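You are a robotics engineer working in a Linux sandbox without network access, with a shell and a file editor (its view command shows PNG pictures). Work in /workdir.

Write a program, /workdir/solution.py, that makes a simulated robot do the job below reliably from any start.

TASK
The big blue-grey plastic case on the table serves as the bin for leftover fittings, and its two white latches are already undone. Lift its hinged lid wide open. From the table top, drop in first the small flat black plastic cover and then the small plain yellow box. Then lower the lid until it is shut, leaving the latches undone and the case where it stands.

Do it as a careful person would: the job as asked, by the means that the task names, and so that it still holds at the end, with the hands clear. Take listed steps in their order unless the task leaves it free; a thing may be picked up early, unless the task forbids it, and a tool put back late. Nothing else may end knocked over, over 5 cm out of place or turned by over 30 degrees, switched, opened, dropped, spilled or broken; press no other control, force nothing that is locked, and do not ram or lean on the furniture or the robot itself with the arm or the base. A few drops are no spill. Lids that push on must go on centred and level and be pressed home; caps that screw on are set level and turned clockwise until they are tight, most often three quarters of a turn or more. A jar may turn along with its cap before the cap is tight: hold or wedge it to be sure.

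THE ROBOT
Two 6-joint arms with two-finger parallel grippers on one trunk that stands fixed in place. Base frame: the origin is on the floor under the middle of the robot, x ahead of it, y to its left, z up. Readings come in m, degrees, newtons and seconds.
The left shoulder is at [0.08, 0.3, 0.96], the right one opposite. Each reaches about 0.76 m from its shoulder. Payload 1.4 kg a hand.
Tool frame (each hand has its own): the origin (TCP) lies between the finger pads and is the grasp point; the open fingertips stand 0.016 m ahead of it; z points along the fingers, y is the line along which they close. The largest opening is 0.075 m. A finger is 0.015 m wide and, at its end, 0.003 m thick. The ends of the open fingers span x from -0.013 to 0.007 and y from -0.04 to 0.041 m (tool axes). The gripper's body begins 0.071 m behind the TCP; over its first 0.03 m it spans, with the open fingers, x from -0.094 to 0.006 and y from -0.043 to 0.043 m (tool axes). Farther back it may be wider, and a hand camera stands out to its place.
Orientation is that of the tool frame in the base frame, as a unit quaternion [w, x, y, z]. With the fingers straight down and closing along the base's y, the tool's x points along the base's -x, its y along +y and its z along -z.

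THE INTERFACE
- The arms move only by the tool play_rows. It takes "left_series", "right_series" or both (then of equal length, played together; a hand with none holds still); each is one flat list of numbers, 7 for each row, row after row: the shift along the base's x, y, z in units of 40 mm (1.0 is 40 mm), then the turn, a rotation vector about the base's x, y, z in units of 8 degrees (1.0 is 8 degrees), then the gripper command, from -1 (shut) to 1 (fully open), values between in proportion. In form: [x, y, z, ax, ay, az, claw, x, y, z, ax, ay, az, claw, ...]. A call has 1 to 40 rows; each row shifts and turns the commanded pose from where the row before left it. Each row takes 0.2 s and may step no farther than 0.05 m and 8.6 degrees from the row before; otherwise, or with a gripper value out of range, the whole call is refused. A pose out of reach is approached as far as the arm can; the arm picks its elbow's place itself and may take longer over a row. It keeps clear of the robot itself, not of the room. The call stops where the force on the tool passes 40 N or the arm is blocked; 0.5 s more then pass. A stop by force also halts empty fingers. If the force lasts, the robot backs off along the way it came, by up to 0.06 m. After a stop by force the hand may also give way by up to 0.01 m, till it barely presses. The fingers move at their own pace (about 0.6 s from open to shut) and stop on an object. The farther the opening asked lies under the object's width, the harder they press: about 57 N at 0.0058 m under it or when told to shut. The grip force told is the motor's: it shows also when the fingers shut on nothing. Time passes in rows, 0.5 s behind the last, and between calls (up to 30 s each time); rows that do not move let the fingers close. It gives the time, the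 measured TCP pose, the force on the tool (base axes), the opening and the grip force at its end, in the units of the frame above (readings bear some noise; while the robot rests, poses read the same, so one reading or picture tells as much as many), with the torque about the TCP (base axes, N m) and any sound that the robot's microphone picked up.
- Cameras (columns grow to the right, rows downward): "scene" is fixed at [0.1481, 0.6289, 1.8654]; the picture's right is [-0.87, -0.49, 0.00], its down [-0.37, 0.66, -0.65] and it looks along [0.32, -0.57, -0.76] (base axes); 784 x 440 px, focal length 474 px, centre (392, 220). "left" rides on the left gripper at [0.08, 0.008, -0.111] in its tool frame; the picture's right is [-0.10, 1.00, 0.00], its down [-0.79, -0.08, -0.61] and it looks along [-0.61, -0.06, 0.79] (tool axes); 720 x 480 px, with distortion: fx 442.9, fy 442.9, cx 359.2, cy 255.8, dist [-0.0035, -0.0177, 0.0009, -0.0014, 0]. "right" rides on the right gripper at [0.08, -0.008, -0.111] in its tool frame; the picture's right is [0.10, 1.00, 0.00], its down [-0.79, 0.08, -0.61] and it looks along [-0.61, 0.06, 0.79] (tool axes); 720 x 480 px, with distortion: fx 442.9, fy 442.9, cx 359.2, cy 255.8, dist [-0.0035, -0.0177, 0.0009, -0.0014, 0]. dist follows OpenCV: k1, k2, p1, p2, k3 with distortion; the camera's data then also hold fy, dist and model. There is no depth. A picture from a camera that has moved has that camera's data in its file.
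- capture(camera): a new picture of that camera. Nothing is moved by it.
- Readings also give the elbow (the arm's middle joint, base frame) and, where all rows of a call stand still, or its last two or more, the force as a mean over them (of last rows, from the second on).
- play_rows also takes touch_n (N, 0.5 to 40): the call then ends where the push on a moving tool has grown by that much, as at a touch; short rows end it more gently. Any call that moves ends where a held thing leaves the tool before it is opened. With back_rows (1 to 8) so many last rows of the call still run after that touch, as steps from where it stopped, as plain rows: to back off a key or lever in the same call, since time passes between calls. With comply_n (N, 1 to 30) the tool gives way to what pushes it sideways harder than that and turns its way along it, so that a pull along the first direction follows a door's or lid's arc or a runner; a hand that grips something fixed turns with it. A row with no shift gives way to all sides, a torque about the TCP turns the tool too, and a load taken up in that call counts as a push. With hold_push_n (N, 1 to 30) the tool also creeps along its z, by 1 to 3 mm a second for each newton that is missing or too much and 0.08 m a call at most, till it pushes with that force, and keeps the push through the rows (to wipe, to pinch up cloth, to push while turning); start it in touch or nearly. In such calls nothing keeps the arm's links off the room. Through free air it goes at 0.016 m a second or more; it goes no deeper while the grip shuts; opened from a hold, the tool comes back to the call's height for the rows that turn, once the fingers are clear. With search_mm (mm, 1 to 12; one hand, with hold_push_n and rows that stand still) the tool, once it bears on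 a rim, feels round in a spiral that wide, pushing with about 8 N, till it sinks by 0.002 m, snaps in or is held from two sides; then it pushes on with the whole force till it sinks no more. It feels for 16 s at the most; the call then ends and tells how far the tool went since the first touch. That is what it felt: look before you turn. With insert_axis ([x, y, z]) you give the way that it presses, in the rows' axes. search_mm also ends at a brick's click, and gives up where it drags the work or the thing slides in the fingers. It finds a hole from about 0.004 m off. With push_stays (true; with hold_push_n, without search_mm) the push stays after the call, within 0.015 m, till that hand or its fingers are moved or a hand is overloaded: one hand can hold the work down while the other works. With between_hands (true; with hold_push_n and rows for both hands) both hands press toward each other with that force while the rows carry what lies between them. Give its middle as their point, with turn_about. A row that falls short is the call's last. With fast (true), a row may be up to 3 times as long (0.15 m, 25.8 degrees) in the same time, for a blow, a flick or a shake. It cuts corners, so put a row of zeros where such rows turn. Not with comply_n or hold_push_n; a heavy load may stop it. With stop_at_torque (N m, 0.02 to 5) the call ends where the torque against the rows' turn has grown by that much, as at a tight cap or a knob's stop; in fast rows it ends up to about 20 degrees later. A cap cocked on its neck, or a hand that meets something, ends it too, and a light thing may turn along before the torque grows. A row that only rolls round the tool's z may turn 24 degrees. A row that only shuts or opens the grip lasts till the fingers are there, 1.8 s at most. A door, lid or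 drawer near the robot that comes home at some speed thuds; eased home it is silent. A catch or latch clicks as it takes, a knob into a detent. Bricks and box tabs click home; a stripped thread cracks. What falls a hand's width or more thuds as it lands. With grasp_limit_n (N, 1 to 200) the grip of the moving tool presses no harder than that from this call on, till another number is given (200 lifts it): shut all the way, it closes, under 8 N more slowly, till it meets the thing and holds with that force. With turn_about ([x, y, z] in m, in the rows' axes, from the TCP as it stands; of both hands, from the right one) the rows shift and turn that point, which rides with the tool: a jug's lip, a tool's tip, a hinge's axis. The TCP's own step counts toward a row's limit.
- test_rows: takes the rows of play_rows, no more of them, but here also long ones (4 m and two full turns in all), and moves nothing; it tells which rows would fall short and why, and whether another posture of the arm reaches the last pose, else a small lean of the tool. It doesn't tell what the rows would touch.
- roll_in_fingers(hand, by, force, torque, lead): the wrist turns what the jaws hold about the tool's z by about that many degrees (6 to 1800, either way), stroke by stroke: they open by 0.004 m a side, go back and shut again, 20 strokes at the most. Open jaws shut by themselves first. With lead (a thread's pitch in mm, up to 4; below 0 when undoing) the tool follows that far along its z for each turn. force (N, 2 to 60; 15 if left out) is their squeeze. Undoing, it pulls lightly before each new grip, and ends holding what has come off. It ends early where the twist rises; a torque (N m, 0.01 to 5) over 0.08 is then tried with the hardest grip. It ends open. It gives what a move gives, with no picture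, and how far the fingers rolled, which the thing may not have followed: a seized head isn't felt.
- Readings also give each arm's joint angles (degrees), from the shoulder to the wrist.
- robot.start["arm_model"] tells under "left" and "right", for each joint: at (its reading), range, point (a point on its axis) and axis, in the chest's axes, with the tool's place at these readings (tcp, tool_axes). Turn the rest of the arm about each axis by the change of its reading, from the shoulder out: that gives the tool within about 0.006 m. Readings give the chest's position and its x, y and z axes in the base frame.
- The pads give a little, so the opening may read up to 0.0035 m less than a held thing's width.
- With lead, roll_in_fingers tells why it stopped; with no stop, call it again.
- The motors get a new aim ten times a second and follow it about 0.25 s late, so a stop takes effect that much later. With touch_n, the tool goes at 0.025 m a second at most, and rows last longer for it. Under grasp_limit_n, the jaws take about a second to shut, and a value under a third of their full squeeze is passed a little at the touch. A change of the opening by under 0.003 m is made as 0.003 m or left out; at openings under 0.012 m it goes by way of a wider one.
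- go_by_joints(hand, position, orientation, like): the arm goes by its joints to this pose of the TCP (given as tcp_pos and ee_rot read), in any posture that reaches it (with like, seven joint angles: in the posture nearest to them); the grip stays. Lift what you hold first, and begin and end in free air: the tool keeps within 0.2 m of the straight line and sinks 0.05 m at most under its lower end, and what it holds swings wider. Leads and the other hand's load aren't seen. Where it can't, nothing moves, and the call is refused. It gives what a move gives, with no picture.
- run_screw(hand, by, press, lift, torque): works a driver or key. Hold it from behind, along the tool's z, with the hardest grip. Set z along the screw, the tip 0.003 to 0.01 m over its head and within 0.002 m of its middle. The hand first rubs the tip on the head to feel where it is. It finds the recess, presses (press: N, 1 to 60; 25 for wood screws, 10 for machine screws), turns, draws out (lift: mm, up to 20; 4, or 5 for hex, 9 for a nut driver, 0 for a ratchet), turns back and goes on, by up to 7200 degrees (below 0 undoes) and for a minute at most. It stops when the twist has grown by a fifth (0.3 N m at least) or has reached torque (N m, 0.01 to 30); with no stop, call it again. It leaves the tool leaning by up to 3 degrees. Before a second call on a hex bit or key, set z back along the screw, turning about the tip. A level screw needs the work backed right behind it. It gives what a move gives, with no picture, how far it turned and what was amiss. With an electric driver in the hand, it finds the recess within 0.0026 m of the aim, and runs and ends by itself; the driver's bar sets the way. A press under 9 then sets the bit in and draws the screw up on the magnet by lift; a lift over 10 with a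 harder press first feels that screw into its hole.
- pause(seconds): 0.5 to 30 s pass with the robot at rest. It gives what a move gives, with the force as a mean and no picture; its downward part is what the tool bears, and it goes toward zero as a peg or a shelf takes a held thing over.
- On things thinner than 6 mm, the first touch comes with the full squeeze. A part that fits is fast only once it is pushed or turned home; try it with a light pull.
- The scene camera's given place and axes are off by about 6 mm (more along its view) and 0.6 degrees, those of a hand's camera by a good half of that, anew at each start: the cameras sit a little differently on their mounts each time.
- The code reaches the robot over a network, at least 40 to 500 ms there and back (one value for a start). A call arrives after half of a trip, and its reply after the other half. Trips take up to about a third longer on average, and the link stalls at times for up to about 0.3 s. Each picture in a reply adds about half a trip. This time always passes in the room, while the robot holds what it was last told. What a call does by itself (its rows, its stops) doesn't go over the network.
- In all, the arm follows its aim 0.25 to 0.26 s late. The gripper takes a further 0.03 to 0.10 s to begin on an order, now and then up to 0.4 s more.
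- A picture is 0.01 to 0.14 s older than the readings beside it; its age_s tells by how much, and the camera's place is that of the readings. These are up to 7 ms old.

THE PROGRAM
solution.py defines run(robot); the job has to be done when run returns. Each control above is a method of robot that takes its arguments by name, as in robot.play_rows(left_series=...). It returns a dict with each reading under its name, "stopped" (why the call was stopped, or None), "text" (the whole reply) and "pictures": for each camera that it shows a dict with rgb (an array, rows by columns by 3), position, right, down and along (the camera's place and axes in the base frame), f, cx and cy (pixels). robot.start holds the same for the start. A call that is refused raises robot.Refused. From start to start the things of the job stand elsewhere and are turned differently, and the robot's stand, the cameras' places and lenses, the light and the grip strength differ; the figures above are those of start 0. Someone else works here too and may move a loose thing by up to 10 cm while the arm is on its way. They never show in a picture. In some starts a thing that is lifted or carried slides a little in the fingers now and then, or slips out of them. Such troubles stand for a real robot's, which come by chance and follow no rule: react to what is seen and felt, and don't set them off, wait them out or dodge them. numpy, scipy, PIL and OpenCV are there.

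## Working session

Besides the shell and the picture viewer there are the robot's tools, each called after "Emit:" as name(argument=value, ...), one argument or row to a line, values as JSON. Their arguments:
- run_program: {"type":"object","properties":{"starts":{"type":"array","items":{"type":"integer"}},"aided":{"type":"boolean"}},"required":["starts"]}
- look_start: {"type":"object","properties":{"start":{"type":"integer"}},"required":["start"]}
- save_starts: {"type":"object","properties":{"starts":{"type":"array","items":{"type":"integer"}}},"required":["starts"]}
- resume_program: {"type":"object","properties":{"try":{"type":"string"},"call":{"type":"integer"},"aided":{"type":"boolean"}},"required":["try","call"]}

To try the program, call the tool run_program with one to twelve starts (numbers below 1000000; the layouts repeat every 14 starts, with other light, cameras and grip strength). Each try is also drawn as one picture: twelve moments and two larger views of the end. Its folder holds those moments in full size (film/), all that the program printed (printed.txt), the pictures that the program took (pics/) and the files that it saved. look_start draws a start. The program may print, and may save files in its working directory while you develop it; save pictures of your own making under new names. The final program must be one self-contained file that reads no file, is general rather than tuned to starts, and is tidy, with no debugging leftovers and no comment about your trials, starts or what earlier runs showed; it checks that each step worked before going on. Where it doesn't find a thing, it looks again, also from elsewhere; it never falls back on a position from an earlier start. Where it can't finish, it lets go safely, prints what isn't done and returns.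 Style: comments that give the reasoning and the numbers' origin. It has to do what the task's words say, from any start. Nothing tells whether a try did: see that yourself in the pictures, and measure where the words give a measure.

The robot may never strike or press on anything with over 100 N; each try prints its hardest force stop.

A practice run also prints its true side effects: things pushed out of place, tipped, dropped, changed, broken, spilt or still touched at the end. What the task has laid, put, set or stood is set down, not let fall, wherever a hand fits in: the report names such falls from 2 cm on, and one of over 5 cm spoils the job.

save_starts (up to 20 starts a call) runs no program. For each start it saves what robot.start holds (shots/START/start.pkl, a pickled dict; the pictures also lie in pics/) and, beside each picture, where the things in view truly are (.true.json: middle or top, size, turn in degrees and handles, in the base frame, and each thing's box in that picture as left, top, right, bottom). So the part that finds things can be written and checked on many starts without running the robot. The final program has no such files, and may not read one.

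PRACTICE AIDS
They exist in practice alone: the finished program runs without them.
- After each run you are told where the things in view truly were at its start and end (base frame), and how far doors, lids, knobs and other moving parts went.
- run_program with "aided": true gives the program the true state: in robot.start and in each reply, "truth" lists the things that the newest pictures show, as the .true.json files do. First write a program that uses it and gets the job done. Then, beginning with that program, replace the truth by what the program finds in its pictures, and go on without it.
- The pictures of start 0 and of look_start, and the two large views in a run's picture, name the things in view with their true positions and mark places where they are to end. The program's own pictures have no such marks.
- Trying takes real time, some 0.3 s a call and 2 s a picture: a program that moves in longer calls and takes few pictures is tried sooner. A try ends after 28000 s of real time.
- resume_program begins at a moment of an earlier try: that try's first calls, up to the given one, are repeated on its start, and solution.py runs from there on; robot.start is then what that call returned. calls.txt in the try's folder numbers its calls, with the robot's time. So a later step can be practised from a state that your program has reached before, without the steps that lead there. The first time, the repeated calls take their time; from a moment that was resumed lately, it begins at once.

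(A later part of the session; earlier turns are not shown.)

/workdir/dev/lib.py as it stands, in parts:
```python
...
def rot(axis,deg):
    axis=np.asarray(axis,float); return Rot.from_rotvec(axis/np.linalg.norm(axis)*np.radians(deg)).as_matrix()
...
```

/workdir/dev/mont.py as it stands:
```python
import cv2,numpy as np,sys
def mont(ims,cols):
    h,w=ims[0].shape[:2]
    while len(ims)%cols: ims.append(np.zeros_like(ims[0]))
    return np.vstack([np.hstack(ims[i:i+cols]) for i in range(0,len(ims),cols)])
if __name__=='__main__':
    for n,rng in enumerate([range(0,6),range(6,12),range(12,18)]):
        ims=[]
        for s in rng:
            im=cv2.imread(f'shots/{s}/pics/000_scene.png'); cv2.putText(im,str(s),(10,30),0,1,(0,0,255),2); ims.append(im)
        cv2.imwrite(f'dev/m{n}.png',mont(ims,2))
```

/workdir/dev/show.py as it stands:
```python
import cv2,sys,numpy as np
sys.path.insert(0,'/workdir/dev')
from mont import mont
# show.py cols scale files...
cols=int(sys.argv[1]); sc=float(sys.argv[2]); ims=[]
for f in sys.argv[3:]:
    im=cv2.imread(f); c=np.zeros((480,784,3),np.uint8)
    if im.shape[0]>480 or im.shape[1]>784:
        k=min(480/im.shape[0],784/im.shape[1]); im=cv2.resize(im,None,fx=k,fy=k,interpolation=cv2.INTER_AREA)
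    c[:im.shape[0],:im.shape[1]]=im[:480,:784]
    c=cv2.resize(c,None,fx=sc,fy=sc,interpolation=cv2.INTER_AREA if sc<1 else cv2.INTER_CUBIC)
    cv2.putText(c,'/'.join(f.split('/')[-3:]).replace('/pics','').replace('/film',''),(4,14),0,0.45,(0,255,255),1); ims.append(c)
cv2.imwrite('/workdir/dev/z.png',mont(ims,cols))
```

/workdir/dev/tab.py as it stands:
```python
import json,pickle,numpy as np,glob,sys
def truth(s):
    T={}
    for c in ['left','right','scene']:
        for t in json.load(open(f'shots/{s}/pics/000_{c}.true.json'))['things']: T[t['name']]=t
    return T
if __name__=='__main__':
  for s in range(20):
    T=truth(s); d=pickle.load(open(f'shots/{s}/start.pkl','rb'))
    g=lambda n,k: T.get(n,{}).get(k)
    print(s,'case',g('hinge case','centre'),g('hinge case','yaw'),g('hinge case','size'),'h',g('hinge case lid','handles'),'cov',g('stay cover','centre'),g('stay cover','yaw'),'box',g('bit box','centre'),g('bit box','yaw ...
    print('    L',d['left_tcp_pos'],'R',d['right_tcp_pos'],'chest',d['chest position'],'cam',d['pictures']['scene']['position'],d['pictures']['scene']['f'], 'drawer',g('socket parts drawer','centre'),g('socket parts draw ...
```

View /workdir/dev/z.png

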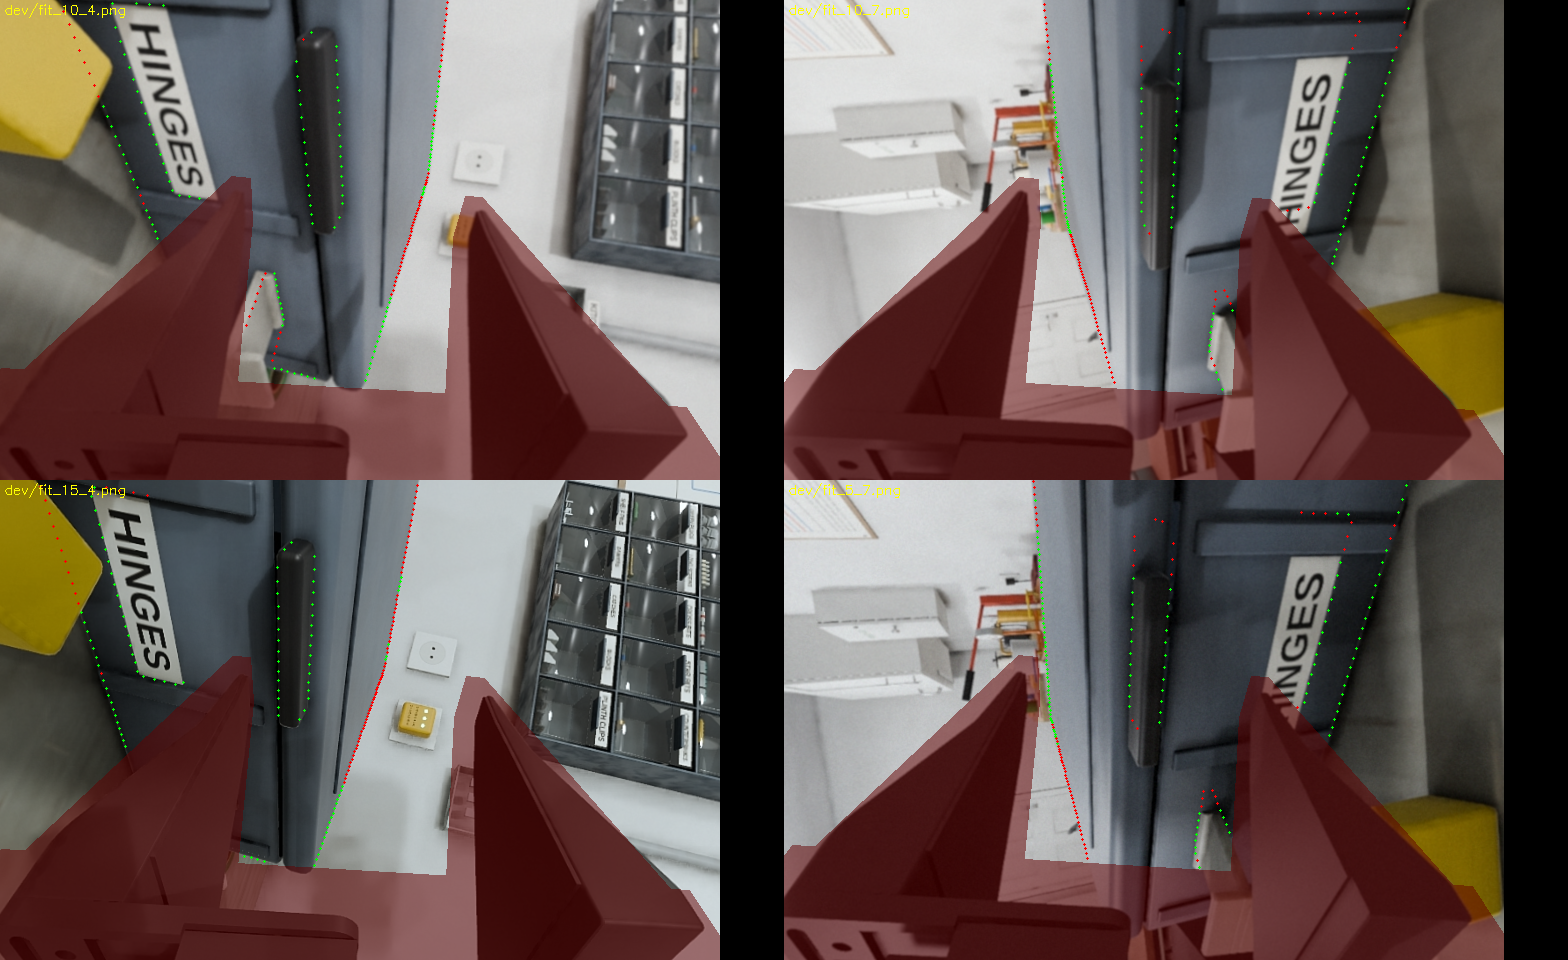

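```bash
cd /workdir; mkdir -p src; cat > src/a_geom.py <<'E'
import itertools
from collections import namedtuple

import cv2
import numpy as np
from scipy.spatial.transform import Rotation

# Lengths are in metres and angles in degrees, unless a comment says otherwise.
X, Y, Z = np.eye(3)


class Trouble(Exception):
    """A step failed in a way that the program cannot mend."""


# ---------------------------------------------------------------- geometry

class Pose:
    """A rigid motion: a @ b chains two of them, and a(points) applies one."""

    def __init__(self, rot=np.eye(3), pos=(0, 0, 0)):
        self.rot, self.pos = np.array(rot, float), np.array(pos, float)

    def __matmul__(self, other):
        return Pose(self.rot @ other.rot, self.rot @ other.pos + self.pos)

    def __call__(self, points):
        return np.asarray(points, float) @ self.rot.T + self.pos

    def inv(self):
        return Pose(self.rot.T, -self.rot.T @ self.pos)

    def moved(self, step):
        """Shifted by step[:3] and turned by step[3:] about its own origin, in the outer axes."""
        turned = Rotation.from_rotvec(step[3:], degrees=True).as_matrix() @ self.rot
        return Pose(turned, self.pos + step[:3])

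    def step_to(self, other):
        turned = Rotation.from_matrix(other.rot @ self.rot.T).as_rotvec(degrees=True)
        return np.r_[other.pos - self.pos, turned]


def shift(*pos):
    return Pose(pos=np.ravel(pos))


def turn(axis, angle):
    cross = np.array([[0, -axis[2], axis[1]], [axis[2], 0, -axis[0]], [-axis[1], axis[0], 0]])
    angle = np.radians(angle)
    return Pose(np.eye(3) + np.sin(angle) * cross + (1 - np.cos(angle)) * cross @ cross)


def pointing(heading, lean, roll):
    """A tool that leans from straight down toward a compass heading, rolled about its own z."""
    return turn(Z, heading) @ turn(Y, 180 - lean) @ turn(Z, roll)


# Everything is modelled as boxes with rounded edges. A box is `marked` if it has the colour
# by which the thing is told from its surroundings.
Box = namedtuple("Box", "pose half radius marked")


def box(xs, ys, zs, radius=0.0, marked=False):
    spans = np.sort([xs, ys, zs])
    return Box(shift(spans.mean(1)), (spans[:, 1] - spans[:, 0]) / 2, radius, marked)


def placed(pose, boxes):
    return [b._replace(pose=pose @ b.pose) for b in boxes]


def distances(boxes, points):
    """Each point's distance from the nearest box; below zero inside one."""
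    nearest = np.full(points.shape[:-1], np.inf)
    for b in boxes:
        out = abs(b.pose.inv()(points)) - b.half
        distance = np.linalg.norm(np.maximum(out, 0), axis=-1) + np.minimum(out.max(-1), 0)
        nearest = np.minimum(nearest, distance)
    return nearest


# ---------------------------------------------------------------- the things

TABLE = 0.88

HINGE = np.array([0, 0.148, 0.101])
WIDE_OPEN = 100


def lid_pose(angle):
    return shift(HINGE) @ turn(X, -angle) @ shift(-HINGE)


def case_body():
    boxes = [box((-0.195, 0.195), (-0.1455, 0.1455), (0, 0.1), 0.006, True),
             box((-0.044, 0.044), (-0.146, -0.14), (0.026, 0.05))]
    undone = shift(0, -0.146, 0.074) @ turn(X, 80)
    for xs in ((-0.1325, -0.0865), (0.0865, 0.1325)):
        boxes += placed(undone, [box(xs, (-0.002, 0.002), (0, 0.063)),
                                 box(xs, (-0.022, 0.013), (0.059, 0.063), 0.001)])
    return boxes


def case_lid(angle):
    return placed(lid_pose(angle), [
        box((-0.1965, 0.1965), (-0.1465, 0.1455), (0.101, 0.1275), 0.0065, True),
        box((-0.0415, 0.0415), (-0.163, -0.14), (0.109, 0.118), 0.004)])


# ---------------------------------------------------------------- the arms' build

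BASES = {"left": np.array([0.06, 0.3, 0.96]), "right": np.array([0.06, -0.3, 0.96])}
SHOULDER_OUT = 0.02
LINKS = np.array([0.264, 0.2522, 0.074])
WRIST_TO_TCP = np.array([0.0442, 0, 0.1663])
JOINT_LOW = np.array([-140, -85, 22, -71, -84, -114])
JOINT_HIGH = np.array([140, 115, 157, 99, 84, 114])
OPENING = 0.075


def arm_points(hand, q):
    """Shoulder, elbow, end of the forearm and wrist."""
    pitch = np.radians(np.cumsum(q[1:4]))
    out = SHOULDER_OUT + np.r_[0, np.cumsum(LINKS * np.sin(pitch))]
    up = np.r_[0, np.cumsum(LINKS * np.cos(pitch))]
    return BASES[hand] + np.outer(out, turn(Z, q[0])(X)) + np.outer(up, Z)


def forward(hand, q):
    wrist = turn(Z, q[0]) @ turn(Y, sum(q[1:4])) @ turn(X, -q[4]) @ turn(Z, q[5])
    return shift(arm_points(hand, q)[-1]) @ wrist @ shift(WRIST_TO_TCP)


def inverse(hand, pose):
    """Joint angles for a tool pose. Out of reach they come with a straight elbow."""
    wrist = pose(-WRIST_TO_TCP) - BASES[hand]
    heading = np.degrees(np.arctan2(wrist[1], wrist[0]))
    tool = turn(Z, -heading) @ pose
    along = tool.rot[:, 2]
    pitch = (np.arctan2(along[0], along[2]) + 0.6) % (2 * np.pi) - 0.6
    side = np.arcsin(np.clip(along[1], -1, 1))
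    upper, fore, last = LINKS
    out = np.hypot(*wrist[:2]) - SHOULDER_OUT - last * np.sin(pitch)
    up = wrist[2] - last * np.cos(pitch)
    elbow = np.arccos(np.clip((out**2 + up**2 - upper**2 - fore**2) / (2 * upper * fore), -1, 1))
    shoulder = np.arctan2(out, up) - np.arctan2(fore * np.sin(elbow), upper + fore * np.cos(elbow))
    rest = (turn(X, np.degrees(side)) @ turn(Y, -np.degrees(pitch)) @ tool).rot
    roll = np.arctan2(rest[1, 0], rest[0, 0])
    return np.r_[heading, np.degrees([shoulder, elbow, pitch - shoulder - elbow, side, roll])]


def joint_room(q):
    return min((q - JOINT_LOW).min(), (JOINT_HIGH - q).min())


FINGER = np.array([(0.016, -0.009, 0.003), (0, -0.014, 0.007), (-0.02, -0.028, 0.012),
                   (-0.04, -0.055, 0.017), (-0.062, -0.094, 0.023)])


def finger_points(opening, side):
    return np.array([(x, side * (opening / 2 + y), z) for z, back, thick in FINGER
                     for x in np.linspace(back, 0.007, 2 + int(-back / 0.02)) for y in (0, thick)])
E
cat > src/b_vision.py <<'E'


# ---------------------------------------------------------------- pictures

class View:
    """A picture, free of distortion, with its camera and the colour maps that tell things apart."""

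    def __init__(self, picture):
        axes = np.array([picture["right"], picture["down"], picture["along"]]).T
        self.pose = Pose(Rotation.from_matrix(axes).as_matrix(), picture["position"])
        self.focal = np.array([picture["f"], picture.get("fy", picture["f"])])
        self.centre = np.array([picture["cx"], picture["cy"]]) - 0.5
        rgb = np.asarray(picture["rgb"])
        if "dist" in picture:
            lens = np.r_[np.c_[np.diag(self.focal), self.centre], [Z]]
            maps = cv2.initUndistortRectifyMap(lens, np.array(picture["dist"], float), None, lens,
                                               rgb.shape[1::-1], cv2.CV_32FC1)
            rgb = cv2.remap(rgb, *maps, cv2.INTER_LINEAR, borderMode=cv2.BORDER_REPLICATE)
        self.rgb = rgb
        self.free = np.ones(rgb.shape[:2], np.float32)
        soft = cv2.GaussianBlur(rgb.astype(np.float32), (0, 0), 0.8) + 12
        red, green, blue = np.log(soft).transpose(2, 0, 1)
        tint = blue - red
        grey = (abs(tint) < 0.2) & (green > np.median(green))
        tint -= np.median(tint[grey]) if grey.any() else 0
        self.maps = {"blue": np.clip(tint, -0.12, 0.3) / 0.25,
                     "yellow": np.clip(np.minimum(red, green) - blue - 0.2, 0, 0.8) / 0.8,
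                     "black": -np.maximum(np.maximum(red, green), blue) / 0.6}

    def pixels(self, in_camera):
        return in_camera[..., :2] / np.maximum(in_camera[..., 2:], 1e-3) * self.focal + self.centre

    def project(self, points):
        return self.pixels(self.pose.inv()(points))

    def hide(self, points, border=6):
        hull = cv2.convexHull(np.clip(self.project(points), -5e3, 5e3).astype(np.int32))
        cv2.fillConvexPoly(self.free, hull, 0)
        cv2.polylines(self.free, [hull], True, 0, 2 * border)


def sample(image, pixels):
    rows = pixels.reshape(-1, pixels.shape[-2], 2).astype(np.float32)
    return cv2.remap(image, rows, None, cv2.INTER_LINEAR).reshape(pixels.shape[:-1])


def ray_depths(boxes, eye, targets):
    """For each box, how far along each ray (1 is at its target) the ray enters it."""
    depths = []
    for b in boxes:
        start, way = b.pose.inv()(eye), (targets - eye) @ b.pose.rot + 1e-12
        half = b.half - 0.3 * b.radius
        ends = np.array([(-half - start) / way, (half - start) / way])
        enter, leave = ends.min(0).max(-1), ends.max(0).min(-1)
        depths.append(np.where((0 < enter) & (enter < leave), enter, np.inf))
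    return np.array(depths)


def outline(boxes, eye, spacing):
    """Points on the visible borders of the marked boxes, and the way to the marked side."""
    points, normals, owners = [], [], []
    for index, b in enumerate(boxes):
        seen_from, core = b.pose.inv()(eye), b.half - b.radius
        for along, signs in itertools.product(range(3), itertools.product((-1, 1), repeat=2)):
            across = [(along + 1) % 3, (along + 2) % 3]
            facing = signs * seen_from[across] > b.half[across]
            count = int(2 * core[along] / spacing + 0.5)
            if facing.sum() != 1 or not count:
                continue
            edge = np.zeros((count, 3))
            edge[:, along] = np.linspace(-1, 1, 2 * count + 1)[1::2] * core[along]
            edge[:, across] = signs * core[across]
            out = np.cross(edge[0] - seen_from, np.eye(3)[along])
            out *= np.sign(out[across] @ signs) / np.linalg.norm(out)
            points += list(b.pose(edge + b.radius * out))
            normals += [b.pose.rot @ out] * count
            owners += [index] * count
    points, normals, owners = np.array(points), np.array(normals), np.array(owners)
    marked = np.array([b.marked for b in boxes] + [False])
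    inner, outer = (np.r_[ray_depths(boxes, eye, points + side * normals), [np.full(len(points), 1e9)]]
                    for side in (-0.002, 0.002))
    keep = (inner.argmin(0) == owners) & (marked[outer.argmin(0)] != marked[owners]) & (outer.min(0) > 0.9)
    return points[keep], (normals * np.where(marked[owners], -1, 1)[:, None])[keep]


def projected_outline(view, boxes, pose, spacing):
    points, inward = outline(boxes, pose.inv()(view.pose.pos), spacing)
    ahead = (view.pose.inv() @ pose)(points)[:, 2] > 0.03
    points, inward = points[ahead], inward[ahead]
    pixels = view.project(pose(points))
    inward = view.project(pose(points + 1e-3 * inward)) - pixels
    return points, pixels, inward / (np.linalg.norm(inward, axis=1, keepdims=True) + 1e-9)


Fit = namedtuple("Fit", "pose matches share weight")
NUDGES = np.diag([1e-4] * 3 + [1e-2] * 3)


def refine(view, colour, boxes, pose, expected, spread, spacing):
    """Pull the outline onto the picture's edges by Gauss-Newton steps, in a narrowing band."""
    for band in (12, 9, 7, 5, 3, 3):
        points, pixels, inward = projected_outline(view, boxes, pose, spacing)
        if len(points) < 8:
            return Fit(pose, 0, 0, None)
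        offsets = np.arange(-band - 2, band + 2.1, 0.5)
        lines = pixels[:, None] + offsets[:, None] * inward[:, None]
        sideways = inward[:, None, ::-1] * (1.5, -1.5)
        profile = np.mean([sample(view.maps[colour], lines + k * sideways) for k in (-1, 0, 1)], 0)
        free = sample(view.free, lines) > 0.99
        free = free[:, 8:] & free[:, :-8]
        rise, offsets = (profile[:, 8:] - profile[:, :-8]) * free, offsets[4:-4]
        peak = offsets[(rise * (1 - 0.3 * (offsets / band) ** 2)).argmax(1)]
        rise *= abs(offsets - peak[:, None]) <= 2
        strength = rise.max(1)
        crest = np.maximum(rise - 0.7 * strength[:, None], 1e-9)
        miss = crest @ offsets / crest.sum(1)
        slopes = np.array([((view.project(pose.moved(n)(points)) - pixels) * inward).sum(1) / n.sum()
                           for n in NUDGES]).T
        step, pull = np.zeros(6), np.linalg.inv(spread)
        for _ in range(4):
            trust = np.clip((strength - 0.08) / 0.25, 0, 1) / 2.5**2
            trust /= (1 + ((miss - slopes @ step) / (0.4 * band)) ** 2) ** 2
            weight = slopes.T * trust @ slopes
            step = np.linalg.solve(weight + pull, slopes.T @ (trust * miss) + pull @ pose.step_to(expected))
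        pose = pose.moved(step)
    seen = free[:, len(offsets) // 2]
    matches = int((seen & (strength > 0.15) & (abs(miss - slopes @ step) < 2)).sum())
    view.debug = (pixels[seen], ((strength > 0.15) & (abs(miss - slopes @ step) < 2))[seen])
    return Fit(pose, matches, matches / max(seen.sum(), 1), weight)


def fit_outline(view, colour, boxes, expected, spread, tries=5):
    """The pose near `expected` (covariance `spread`) in which the boxes best explain the picture."""
    spacing = 10 * np.linalg.norm(expected.pos - view.pose.pos) / view.focal[0]
    spacing = min(spacing, max(b.half.max() for b in boxes) / 8)
    points, _, inward = projected_outline(view, boxes, expected, 2 * spacing)
    starts = [expected]
    if len(points) and tries:
        steps = np.random.default_rng(0).multivariate_normal(np.zeros(6), 1.5 * spread, 4000)
        rots = Rotation.from_rotvec(steps[:, 3:], degrees=True).as_matrix() @ expected.rot
        pixels = view.project(points @ rots.transpose(0, 2, 1) + (expected.pos + steps[:, :3])[:, None])
        soft = cv2.GaussianBlur(view.maps[colour], (0, 0), 3)
        inside, outside = pixels + 7 * inward, pixels - 7 * inward
        free = sample(view.free, inside) * sample(view.free, outside) > 0.99
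        score = (np.minimum(sample(soft, inside) - sample(soft, outside), 1) * free).sum(1)
        for _ in range(tries):
            best = score.argmax()
            starts.append(expected.moved(steps[best]))
            score[np.linalg.norm(pixels - pixels[best], axis=2).mean(1) < 8] = -np.inf
    fits = [refine(view, colour, boxes, start, expected, spread, spacing) for start in starts]
    best = max(fits, key=lambda fit: fit.matches)
    return refine(view, colour, boxes, best.pose, expected, spread, spacing)


GRID = 0.005
GRID_X, GRID_Y = np.arange(0.15, 1.0, GRID), np.arange(-0.55, 0.65, GRID)


def from_above(view, colour, height):
    """A colour map as it would look from straight above if all of it lay at this height."""
    points = np.stack([*np.meshgrid(GRID_X, GRID_Y), np.full((len(GRID_Y), len(GRID_X)), height)], -1)
    pixels = view.project(points)
    return points, sample(view.maps[colour], pixels), sample(view.free, pixels) > 0.99


def rectangle(half, yaw, grow, reach):
    cells = np.arange(-round(reach / GRID), round(reach / GRID) + 1) * GRID
    points = turn(Z, -yaw)(np.stack([*np.meshgrid(cells, cells), np.zeros((len(cells),) * 2)], -1))
    return (abs(points[..., :2]) <= np.array(half) + grow).all(-1).astype(np.float32)


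def spot_case(view):
    """A first guess of the case's pose: the blue patch most like its lid."""
    points, blue, free = from_above(view, "blue", TABLE + 0.1)
    blue = np.where(free, np.clip(2 * blue - 1, -1, 1), 0).astype(np.float32)
    guesses = []
    for yaw in range(0, 180, 5):
        lid, around = (rectangle((0.195, 0.145), yaw, grow, 0.3) for grow in (0, 0.04))
        score = cv2.filter2D(blue, -1, 2 * lid - around, borderType=cv2.BORDER_CONSTANT)
        middle = points.reshape(-1, 3)[score.argmax()] * (1, 1, 0) + TABLE * Z
        faces_robot = turn(Z, yaw)(Y) @ (middle - BASES["right"]) > 0
        guesses.append((score.max(), shift(middle) @ turn(Z, yaw if faces_robot else yaw - 180)))
    return max(guesses, key=lambda guess: guess[0])[1]


# ---------------------------------------------------------------- what is where

class Estimate:
    """A Kalman filter over the case's place and the errors of the arms and cameras."""

    CASE = slice(0, 3)
    MOUNT = {"scene": slice(3, 9), "left": slice(9, 15), "right": slice(15, 21)}
    JOINTS = {"left": slice(21, 27), "right": slice(27, 33)}

    def __init__(self):
        hand_camera = [0.003] * 3 + [0.35] * 3
        self.sigma = np.array([0.025, 0.025, 4] + [0.006] * 3 + [0.6] * 3 + hand_camera * 2
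                              + [1, 1.5, 1.5, 2.5, 2.5, 2.5] * 2)
        self.state, self.spread = np.zeros(33), np.diag(self.sigma**2)

    def restart_case(self, pose):
        self.state[self.CASE] = *pose.pos[:2], np.degrees(np.arctan2(pose.rot[1, 0], pose.rot[0, 0]))
        self.spread[self.CASE] = self.spread[:, self.CASE] = 0
        self.spread[self.CASE, self.CASE] = np.diag(self.sigma[self.CASE] ** 2)

    def case(self, state=None):
        x, y, yaw = (self.state if state is None else state)[self.CASE]
        return shift(x, y, TABLE) @ turn(Z, yaw)

    def offsets(self, hand):
        return self.state[self.JOINTS[hand]]

    def camera(self, name, told, q, state):
        pose = told @ Pose().moved(state[self.MOUNT[name]])
        if name in self.JOINTS:
            pose = forward(name, q + state[self.JOINTS[name]]) @ forward(name, q).inv() @ pose
        return pose

    def update(self, name, view, q, boxes):
        """Fit the case in a fresh view, learn from it, and leave the view with its true pose."""
        told, case = view.pose, self.case()
        view.pose = self.camera(name, told, q, self.state)
        if name in self.JOINTS:
            self.spread[self.JOINTS[name], self.JOINTS[name]] += 0.2**2 * np.eye(6)
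        self.spread[self.CASE, self.CASE] += np.diag([0.0005, 0.0005, 0.1]) ** 2

        def apparent(state):
            return case.step_to(view.pose @ self.camera(name, told, q, state).inv() @ self.case(state))

        slopes = np.array([apparent(self.state + n) / n.sum() for n in np.diag(self.sigma / 100)]).T
        spread = slopes @ self.spread @ slopes.T + np.diag([0.001] * 3 + [0.15] * 3) ** 2
        fit = fit_outline(view, "blue", boxes, case, spread)
        if fit.matches >= 40 and fit.share >= 0.5:
            gain = self.spread @ slopes.T @ np.linalg.inv(spread)
            left = np.linalg.inv(np.linalg.inv(spread) + fit.weight)
            self.state += gain @ case.step_to(fit.pose)
            self.spread -= gain @ (spread - left) @ gain.T
            view.pose = self.camera(name, told, q, self.state)
        return fit
E
cat > dev/util.py <<'E'
import pickle,json,time,glob,sys
for f in ('a_geom','b_vision'): exec(open(f'/workdir/src/{f}.py').read())
np.set_printoptions(precision=1,suppress=True,linewidth=170)
def read_pose(st,h):
    w,*v=st[h+'_ee_rot']; return Pose(Rotation.from_quat([*v,w]).as_matrix(),st[h+'_tcp_pos'])
def mkview(e):
    v=View(e['pic']); h=e['cam']; q=None
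    if h!='scene':
        T=read_pose(e['state'],h); q=inverse(h,T)
        for s in(-1,1): v.hide(T(finger_points(e['state'][h+'_width'],s)))
        v.hide(T(list(itertools.product((-.09,.009),(-.065,.065),(-.06,-.085)))))
    return v,q
def draw(view):
    im=view.rgb[...,::-1].copy(); im[view.free==0]=im[view.free==0]//2+np.array([0,0,40],np.uint8)
    for uv,g in zip(*getattr(view,'debug',([],[]))): cv2.circle(im,(int(round(uv[0])),int(round(uv[1]))),1,(0,255,0) if g else (0,0,255),-1)
    return im
def true_case(t):
    c=t['hinge case']; return shift(*c['centre'][:2],TABLE)@turn(Z,c['yaw'])
def mm(d): return np.r_[d[:3]*1e3,d[3:]]
E
cat > dev/fit2.py <<'E'
exec(open('/workdir/dev/util.py').read())
from tab import truth
B=case_body()+case_lid(0)
for s in range(20):
    d=pickle.load(open(f'shots/{s}/start.pkl','rb')); v=View(d['pictures']['scene']); T=true_case(truth(s)); g=spot_case(v); E=Estimate(); E.restart_case(g); f=E.update('scene',v,None,B)
    print(s,mm(T.step_to(g))[[0,1,5]],mm(T.step_to(E.case()))[[0,1,5]],f.matches,round(f.share,2),end=' | ' if s%3<2 else '\n')
print()
for s in [7,15,10,3,5]:
  L=pickle.load(open(f'runs/003_start{s}/log.pkl','rb')); E=Estimate(); out=''
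  for i,e in enumerate(L):
    v,q=mkview(e); h=e['cam']
    if i==0: E.restart_case(spot_case(v))
    rel=lambda:E.case().inv()@forward(h,q+E.offsets(h))
    if q is not None: before=rel()
    t0=time.time(); f=E.update(h,v,q,B)
    if q is not None: out+=f" {e['tag']} {f.share:.2f} {np.round(mm(before.step_to(rel()))[:3]).astype(int)}"
    cv2.imwrite(f'dev/fit_{s}_{i}.png',draw(v))
  print(s,out,'\n   case',mm(true_case(e['truth']).step_to(E.case()))[[0,1,5]],'mountR',mm(E.state[15:21]),'offR',E.offsets('right'),'%.1fs'%(time.time()-t0))
E
cd /workdir; PYTHONPATH=dev python3 dev/fit2.py
```

```text
Traceback (most recent call last):
  File "/workdir/dev/fit2.py", line 1, in <module>
    exec(open('/workdir/dev/util.py').read())
    ~~~~^^^^^^^^^^^^^^^^^^^^^^^^^^^^^^^^^^^^^
  File "<string>", line 2, in <module>
  File "<string>", line 4, in <module>
ModuleNotFoundError: No module named 'cv2'
```

```bash
cd /workdir; echo $PYTHONPATH; sed -i '1a sys.path.insert(0,"/workdir/dev")' dev/util.py; python3 dev/fit2.py
```

```text
0 [-5. -5.  0.] [-5.2 -5.5 -1.6] 51 0.81 | 1 [ -5. -25.   0.] [ -5.3 -16.3   0.2] 82 1.0 | 2 [  0. -20.   0.] [  0.7 -18.   -0.4] 52 0.83
3 [ 5. -5.  0.] [ 2.5 -4.3  0.1] 55 0.89 | 4 [-5. -5.  0.] [-2.9 -6.1 -0.2] 64 0.89 | 5 [ 5. 20.  0.] [ 6.3 22.6  0.3] 81 1.0
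6 [15.  5.  0.] [20.9  0.4  0.1] 65 0.96 | 7 [ 40. -30.   0.] [ 24.  -17.   -0.5] 44 0.71 | 8 [-5. 15.  0.] [-4.1 15.3 -0.7] 61 0.9
9 [  0. -10.   0.] [  6.3 -16.5  -0.4] 72 0.96 | 10 [15. 40.  0.] [ 9.7 31.3 -0.1] 82 1.0 | 11 [  0. -10.   0.] [ -3.1 -13.7   0.2] 68 1.0
12 [-30.  15.   0.] [-18.9   8.7   0.4] 72 0.89 | 13 [-15.  -5.   0.] [-6.1  7.3 -0.2] 80 0.99 | 14 [15.  0.  0.] [9.4 3.6 0.1] 55 0.87
15 [ -5. -10.   0.] [ -6.3 -12.5   0.1] 63 1.0 | 16 [-5.  0.  0.] [-7.2  0.3  0.3] 45 0.73 | 17 [ 20. -35.   0.] [  3.1 -16.3  -0.4] 52 0.84
18 [-5.  0.  0.] [-0.1 11.9 -0.2] 81 1.0 | 19 [25. -5.  0.] [ 27.6 -10.1  -0.3] 55 0.87 | 
7  over 0.98 [13 -9 12] front 0.90 [-2  1 -4] hook9 0.79 [-2 -2 -1] hook4 0.86 [-2  0 -1] hook9 0.81 [ 3  0 -3] hook4 0.93 [1 0 0] over 0.97 [1 1 1] side 0.99 [9 4 2] top 1.00 [-2  2  4] box 0.86 [ 1  1 -1] cage 0.81 [ 2  2 -2] 
   case [12.7  3.4  0.2] mountR [ 2.   0.9 -5.8 -0.2  0.1 -0. ] offR [ 0.1 -1.2  0.4 -3.1 -0.4 -1. ] 0.2s
15  over 0.96 [  3 -14   7] front 0.91 [-4  0 -3] hook9 0.85 [-4 -1 -1] hook4 0.72 [-1  0 -1] hook9 0.81 [-1  0  2] hook4 0.91 [0 0 0] over 0.97 [ 0 -1  0] side 0.99 [3 1 7] top 1.00 [-1  2 -2] box 0.85 [ 0 -1 -1] cage 0.74 [0 0 0] 
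   case [11.  -0.8 -0.1] mountR [-1.7  0.1 -2.3 -0.  -0.1 -0.1] offR [-0.4 -0.4 -0.1 -1.9  0.7 -0.6] 0.2s
10  over 0.86 [-5 18 -5] front 0.89 [1 2 3] hook9 0.88 [1 4 1] hook4 0.81 [-2  2 -1] hook9 0.79 [ 1  0 -1] hook4 0.71 [0 1 0] over 1.00 [0 1 1] side 0.90 [-7 -1  8] top 0.97 [-7  1 -3] box 0.75 [ 0 -2 -2] cage 0.96 [ 0 -2  1] 
   case [ 3.   4.5 -0.2] mountR [ 0.3  0.2 -1.9 -0.2 -0.1 -0. ] offR [-0.9  0.8 -0.9  1.8  1.1  3.6] 0.2s
3  over 0.97 [  5 -11  -3] front 1.00 [2 2 2] hook9 0.84 [2 3 3] hook4 0.89 [ 0  1 -1] hook9 0.87 [-1 -1 -1] hook4 0.79 [ 0  0 -1] over 0.99 [0 1 1] side 0.99 [-9 -5  5] top 0.97 [ 1  0 -4] box 0.70 [ 0 -1 -2] cage 0.98 [ 0 -1  3] 
   case [ 1.6 -9.8 -0.8] mountR [ 1.9 -0.5 -0.6  0.   0.  -0.1] offR [ 0.3  0.3 -0.7  2.4 -3.9 -2.6] 0.2s
5  over 0.85 [-6  6 -6] front 0.88 [4 5 2] hook9 0.83 [1 5 2] hook4 0.82 [0 1 0] hook9 0.84 [ 1  0 -2] hook4 0.85 [ 0  0 -1] over 0.99 [-1  1  1] side 1.00 [-16  -4  -6] top 1.00 [ 0  2 -4] box 0.89 [ 0 -1 -3] cage 1.00 [2 1 3] 
   case [-3.1  1.7 -0.3] mountR [ 0.9 -1.5 -1.2  0.  -0.1 -0.1] offR [ 0.1  0.9 -1.   3.1 -0.9  0.1] 0.2s
```

```bash
cd /workdir; sed -i 's/spacing = 10 \* np.linalg/spacing = 7 * np.linalg/' src/b_vision.py
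cat > src/c_motion.py <<'E'


# ---------------------------------------------------------------- moving

def hand_points(opening):
    """Points on the surface of fingers, gripper body and camera, in the tool's axes."""
    body = itertools.product(np.linspace(-0.094, 0.006, 5), (-0.045, 0, 0.045), (-0.071, -0.1))
    camera = np.array([0.08, 0, -0.111]) + 0.02 * np.r_[np.eye(3), -np.eye(3), [(-1.5, 0, 0), (-3, 0, 0)]]
    return np.vstack([finger_points(opening, -1), finger_points(opening, 1), list(body), camera])


def clearance(hand, q, opening, obstacles, load=None):
    """The least distance of the arm, and of the points it carries, from the obstacles."""
    tool = forward(hand, q)
    surface = hand_points(opening) if load is None else np.vstack([hand_points(opening), load])
    joints = np.vstack([arm_points(hand, q), tool((-0.044, 0, -0.12))])
    links = np.linspace(joints[:-1], joints[1:], 6).reshape(-1, 3)
    radii = np.r_[np.zeros(len(surface)), np.full(len(links), 0.045)]
    return (distances(obstacles, np.vstack([tool(surface), links])) - radii).min()


def between(start, end):
    """Joint angles on the way from start to end, 3 degrees apart at most."""
    return np.linspace(start, end, int(abs(end - start).max() / 3) + 2)[1:]


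def straight(start, end):
    """Poses on the straight way from start to end, 1 cm and 3 degrees apart at most."""
    step = start.step_to(end)
    count = int(max(np.linalg.norm(step[:3]) / 0.01, np.linalg.norm(step[3:]) / 3)) + 1
    return [start.moved(step * (i + 1) / count) for i in range(count)]


class Arm:
    def __init__(self, robot, estimate, hand):
        self.robot, self.estimate, self.hand = robot, estimate, hand
        self.read(robot.start)
        self.aim = self.told
        self.grip = OPENING

    def read(self, reply):
        w, *xyz = reply[self.hand + "_ee_rot"]
        self.told = Pose(Rotation.from_quat([*xyz, w]).as_matrix(), reply[self.hand + "_tcp_pos"])
        self.q = inverse(self.hand, self.told)
        self.opening = reply[self.hand + "_width"]
        self.force = np.array(reply[self.hand + "_wrist_force"])

    def angles(self):
        return self.q + self.estimate.offsets(self.hand)

    def pose(self):
        return forward(self.hand, self.angles())

    def play(self, aims, pace=0.03, rest=0, **options):
        """Send the motors through these joint angles, `pace` metres a row; False if stopped."""
        steps = []
        for q in aims:
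            aim = forward(self.hand, q)
            steps.append(self.aim.step_to(aim))
            self.aim = aim
        claw = 2 * self.grip / OPENING - 1
        rows = []
        for step in steps:
            count = int(max(np.linalg.norm(step[:3]) / pace, np.linalg.norm(step[3:]) / min(8, 400 * pace))) + 1
            rows += [[*step[:3] / count / 0.04, *step[3:] / count / 8, claw]] * count
        rows += [[0, 0, 0, 0, 0, 0, claw]] * rest
        for first in range(0, len(rows), 40):
            series = [float(number) for row in rows[first:first + 40] for number in row]
            reply = self.robot.play_rows(**{self.hand + "_series": series}, **options)
            self.read(reply)
            if reply["stopped"] or "out of reach" in reply["text"]:
                note("STOP", reply["stopped"], [l for l in reply["text"].split("\n") if "reach" in l])
                self.aim = self.told
                return False
        return True

    def follow(self, path, **options):
        offsets = self.estimate.offsets(self.hand)
        q0 = self.q
        done = self.play([q - offsets for q in path], **options)
        LAG.append((self.hand, q0, path[-1] - offsets, inverse(self.hand, self.aim), self.q, path[-1] - (path[-2] if len(path) > 1 else q0 + offsets)))
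        return done

    def settle(self, goal, tolerance=0.0015, tries=4):
        for _ in range(tries):
            error = goal - self.angles()
            if np.linalg.norm(self.pose().pos - forward(self.hand, goal).pos) < tolerance:
                break
            q0 = self.q
            self.play([inverse(self.hand, self.aim) + error])
            note("   settle", error, self.q - q0, np.round(1e3 * (self.pose().pos - forward(self.hand, goal).pos), 1))

    def slide(self, goal, **options):
        path = [inverse(self.hand, pose) for pose in straight(self.pose(), goal)]
        if min(map(joint_room, path)) < -3:
            raise Trouble(f"the {self.hand} arm cannot reach where it has to")
        return self.follow(path, **options)

    def swing(self, goal):
        q = inverse(self.hand, goal)
        if joint_room(q) < -3:
            raise Trouble(f"the {self.hand} arm cannot reach {goal.pos} {q}")
        return self.follow(between(self.angles(), q))
E
cat > dev/devhooks.py <<'E'
import pickle
np.set_printoptions(precision=1,suppress=True,linewidth=170)
LAG=[]; SHOTS=[]; TRUTH={}
_log=open('log.txt','w')
def note(*a): print(*a,file=_log,flush=True)
def mm(d): return np.r_[d[:3]*1e3,d[3:]]
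def draw(view):
    im=view.rgb[...,::-1].copy(); im[view.free==0]=im[view.free==0]//4*3+np.array([0,0,20],np.uint8)
    for uv,g in zip(*getattr(view,'debug',([],[]))): cv2.circle(im,(int(round(uv[0])),int(round(uv[1]))),1,(0,255,0) if g else (0,0,255),-1)
    return im
def truths(rep):
    for t in rep.get('truth') or []: TRUTH[t['name']]=t
def lidnow(): return TRUTH.get('hinge case lid',{}).get('now')
E
cat > src/exp.py <<'E'
class Job:
    def __init__(s,robot):
        s.robot=robot; s.est=Estimate(); s.arms={h:Arm(robot,s.est,h) for h in BASES}; s.n=0
    def look(s,name,lid=0,tag=''):
        rep=s.robot.capture(camera=name); truths(rep); v=View(rep['pictures'][name]); q=None
        if name!='scene':
            a=s.arms[name]; q=a.q
            for side in(-1,1): v.hide(a.told(finger_points(a.opening,side)))
            v.hide(a.told(list(itertools.product((-.09,.009),(-.065,.065),(-.06,-.085)))))
            before=s.est.case().inv()@a.pose()
        elif s.n==0: s.est.restart_case(spot_case(v))
        f=s.est.update(name,v,q,case_body()+case_lid(lid))
        s.n+=1; cv2.imwrite(f'v{s.n:02d}_{name}.png',draw(v))
        note('LOOK',s.n,name,tag,f.matches,round(f.share,2),'' if q is None else mm(before.step_to(s.est.case().inv()@a.pose())),'lid',lidnow())
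        return v
def hook(angle,v,z,u=-.015,pitch=14):
    tip=lid_pose(angle)((u,v,z))
    return shift(tip)@pointing(85,90-pitch,90)@shift(.001,-OPENING/2,-.016)
def run(robot):
    j=Job(robot); L,R=j.arms['left'],j.arms['right']; C=j.est.case
    for a in (L,R): a.slide(shift(0,0,.10)@a.pose())
    L.swing(shift(.2,.42,1.12)@pointing(10,45,0))
    j.look('scene')
    R.swing(C()@shift(.03,-.42,.19)@pointing(80,25,0)); j.look('right',tag='over')
    note('tool y',hook(0,0,0).rot[:,1])
    R.swing(C()@hook(0,-.25,.16)); R.slide(C()@hook(0,-.23,.115)); j.look('right')
    R.slide(C()@hook(0,-.185,.103)); R.settle(inverse('right',C()@hook(0,-.185,.103))); j.look('right')
    g=C()@hook(0,-.151,.098); R.slide(g,pace=.01); R.settle(inverse('right',g)); j.look('right',tag='under'); note('F',R.force)
    prev=0
    for ang in (2,5,10,22):
        R.follow([inverse('right',C()@hook(a,-.151,.106)) for a in np.linspace(prev,ang,2+(ang-prev)//2)[1:]],pace=.01,rest=3); prev=ang
        note('ang',ang,'F',R.force,'err',mm((C()@hook(ang,-.151,.106)).step_to(R.pose())))
        rep=robot.capture(camera='right'); truths(rep); note(lidnow())
    robot.capture(camera='scene')
    R.follow([inverse('right',C()@hook(a,-.151,.106)) for a in np.linspace(22,15,5)[1:]],pace=.01,rest=3)
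    rep=robot.capture(camera='right'); truths(rep); note('lowered to 15',lidnow(),R.force)
    pickle.dump(LAG,open('lag.pkl','wb'))
E
cat > dev/mk.sh <<'E'
cd /workdir; cat src/a_geom.py src/b_vision.py src/c_motion.py dev/devhooks.py src/${1:-exp}.py > solution.py; python3 -c "import ast;ast.parse(open('solution.py').read())"
E
bash dev/mk.sh; python3 -c "
exec(open('dev/util.py').read())
print(pointing(85,76,90).rot, pointing(0,0,0).rot)"
```

```text
[[-1.   0.   0.1]
 [ 0.1  0.2  1. ]
 [-0.   1.  -0.2]] [[-1.  0.  0.]
 [ 0.  1.  0.]
 [-0.  0. -1.]]
```

```bash
cd /workdir; sed -i 's/shift(.001,-OPENING\/2,-.016)/shift(.001,OPENING\/2,-.016)/' src/exp.py; bash dev/mk.sh
```

```text
(no output)
```

Emit:
run_program(
  starts=[8],
  aided=true,
)

```text
start 8: the program ran to its end; ended at 42 s after 26 calls; force stops 0; side effects: hinge case lid is still touched; picture: runs/004_start8/film.png
truly, at the start (base frame, m): hinge case lid middle [0.57, 0.159, 0.994], turned to -0.0 degrees (shut 0.0, open 100.0); stay cover middle [0.453, -0.125, 0.888], turned 15.0 degrees; hinge case middle [0.57, 0.16, 0.93], turned -30.0 degrees; bit box middle [0.41, -0.01, 0.919], turned -180.0 degrees; hinge case right latch middle [0.574, -0.053, 0.952], turned to 80.0 degrees (shut 0.0, open 80.0); pipe bender lever middle [0.532, 0.592, 0.945], turned to 0.0 degrees (shut 0.0, open 100.0); hinge case left latch middle [0.384, 0.057, 0.952], turned to 80.0 degrees (shut 0.0, open 80.0); socket parts drawer middle [0.524, 0.157, 0.749], slid to 0.0 (shut 0.0, open 0.372); last length of the pipe in the bender middle [0.58, 0.574, 0.92], turned to 0.0 degrees (shut 0.0, open 30.0); breakers drawer middle [0.524, 0.612, 0.749], slid to 0.0 (shut 0.0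, open 0.372); fourth length of the pipe in the bender middle [0.58, 0.658, 0.92], turned to 0.0 degrees (shut 0.0, open 23.0); small wall unit middle [0.41, -0.68, 0.725], turned -90.0 degrees; third length of the pipe in the bender middle [0.58, 0.681, 0.92], turned to 0.0 degrees (shut 0.0, open 23.0); pipe bender roller middle [0.556, 0.71, 0.92], turned to 0.0 degrees (shut 0.0, open 360.0); second length of the pipe in the bender middle [0.58, 0.705, 0.92], turned to 0.0 degrees (shut 0.0, open 23.0)
truly, at the end (base frame, m): hinge case lid middle [0.573, 0.164, 1.024], turned to 11.6 degrees (shut 0.0, open 100.0); stay cover middle [0.453, -0.125, 0.888], turned 15.0 degrees; hinge case middle [0.57, 0.16, 0.93], turned -30.0 degrees; bit box middle [0.41, -0.01, 0.919], turned -180.0 degrees; hinge case left latch middle [0.384, 0.057, 0.952], turned to 80.0 degrees (shut 0.0, open 80.0); hinge case right latch middle [0.574, -0.053, 0.952], turned to 80.0 degrees (shut 0.0, open 80.0); cup hinge middle [0.522, 0.085, 0.895], turned -32.0 degrees; hinge plate middle [0.6, 0.031, 0.889], turned -24.0 degrees; cup hinge middle [0.568, 0.164, 0.895], turned -35.0 degrees; hinge plate middle [0.636, 0.095, 0.889], turned -36.0 degrees; hinge plate middle [0.673, 0.158, 0.889], turned -30.0 degrees; cup hinge middle [0.612, 0.241, 0.895], turned -24.0 degrees; socket parts drawer middle [0.524, 0.157, 0.749], slid to 0.0 (shut 0.0, open 0.372); pipe bender lever middle [0.532, 0.592, 0.945], turned to 0.0 degrees (shut 0.0, open 100.0)
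truly, parts that move: hinge case lid turns from 0 (shut) to 100 (open) degrees: -0 at the start, -0 to 16.2 on the way, 11.6 at the end; hinge case right latch turns from 0 (shut) to 80 (open) degrees: 80 at the start, 80 to 80 on the way, 80 at the end; pipe bender lever turns from 0 (shut) to 100 (open) degrees: 0 at the start, 0 to 0 on the way, 0 at the end; hinge case left latch turns from 0 (shut) to 80 (open) degrees: 80 at the start, 80 to 80 on the way, 80 at the end; socket parts drawer slides from 0 (shut) to 372 (open) mm: 0 at the start, 0 to 0 on the way, 0 at the end; last length of the pipe in the bender turns from 0 (shut) to 30 (open) degrees: 0 at the start, 0 to 0 on the way, 0 at the end; breakers drawer slides from 0 (shut) to 372 (open) mm: 0 at the start, 0 to 0 on the way, 0 at the end; fourth length of the pipe in the bender turns from 0 (shut) to 23 (open) degrees: 0 at the start, 0 to 0 on the way, 0 at the end
```

```bash
cd /workdir/runs/004_start8; cat log.txt; ls pics | grep png | tr '\n' ' '; f=($(ls pics/*.png)); n=${#f[@]}; python3 ../../dev/show.py 3 0.66 v05_right.png ${f[$((n-6))]} ${f[$((n-4))]} ${f[$((n-3))]} ${f[$((n-2))]} ${f[$((n-1))]}
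```

```text
LOOK 1 scene  90 0.91  lid -0.0
LOOK 2 right over 112 0.96 [-11.2   0.9  -1.1  -2.   -0.3   1.2] lid -0.0
tool y [0.  0.2 1. ]
LOOK 3 right  137 0.84 [-2.5  3.6  1.2  0.1 -0.9 -0.7] lid -0.0
   settle [ 0.1  0.7 -0.7 -0.4  0.1  0.3] [ 0.   0.9 -0.7 -0.4  0.   0.5] [ 0.4 -0.2 -1. ]
LOOK 4 right  148 0.86 [-1.2  1.3 -0.9 -0.1 -0.1  0. ] lid -0.0
   settle [ 0.2  0.6 -0.8  0.6 -0.3  0.2] [ 0.1  0.6 -1.   1.  -0.1  0. ] [ 0.2 -0.1  0.4]
LOOK 5 right under 145 0.87 [-0.9  1.  -0.2 -0.1 -0.  -0.1] lid -0.0
F [-4.3 -2.6  0.7]
ang 2 F [ 0.3  0.6 -3.1] err [ -0.1  -0.  -10.2  -0.6   0.9   0.1]
-0.0
ang 5 F [ 0.9  0.  -4.1] err [ -0.5  -1.4 -22.4  -1.6   2.7   0. ]
-0.0
ang 10 F [-0.7 -1.6 -5.1] err [ -1.7  -3.8 -36.3  -3.1   4.9  -0.3]
2.1
ang 22 F [-3.6 -3.2 -4.3] err [ -2.4  -5.2 -23.   -2.6   3.6   0.2]
16.2
lowered to 15 11.6 [3.4 1.3 0.1]
000_left.png 000_right.png 000_scene.png 005_scene.png 007_right.png 011_right.png 014_right.png 018_right.png 021_right.png 023_right.png 025_right.png 028_right.png 029_scene.png 031_right.png 
```

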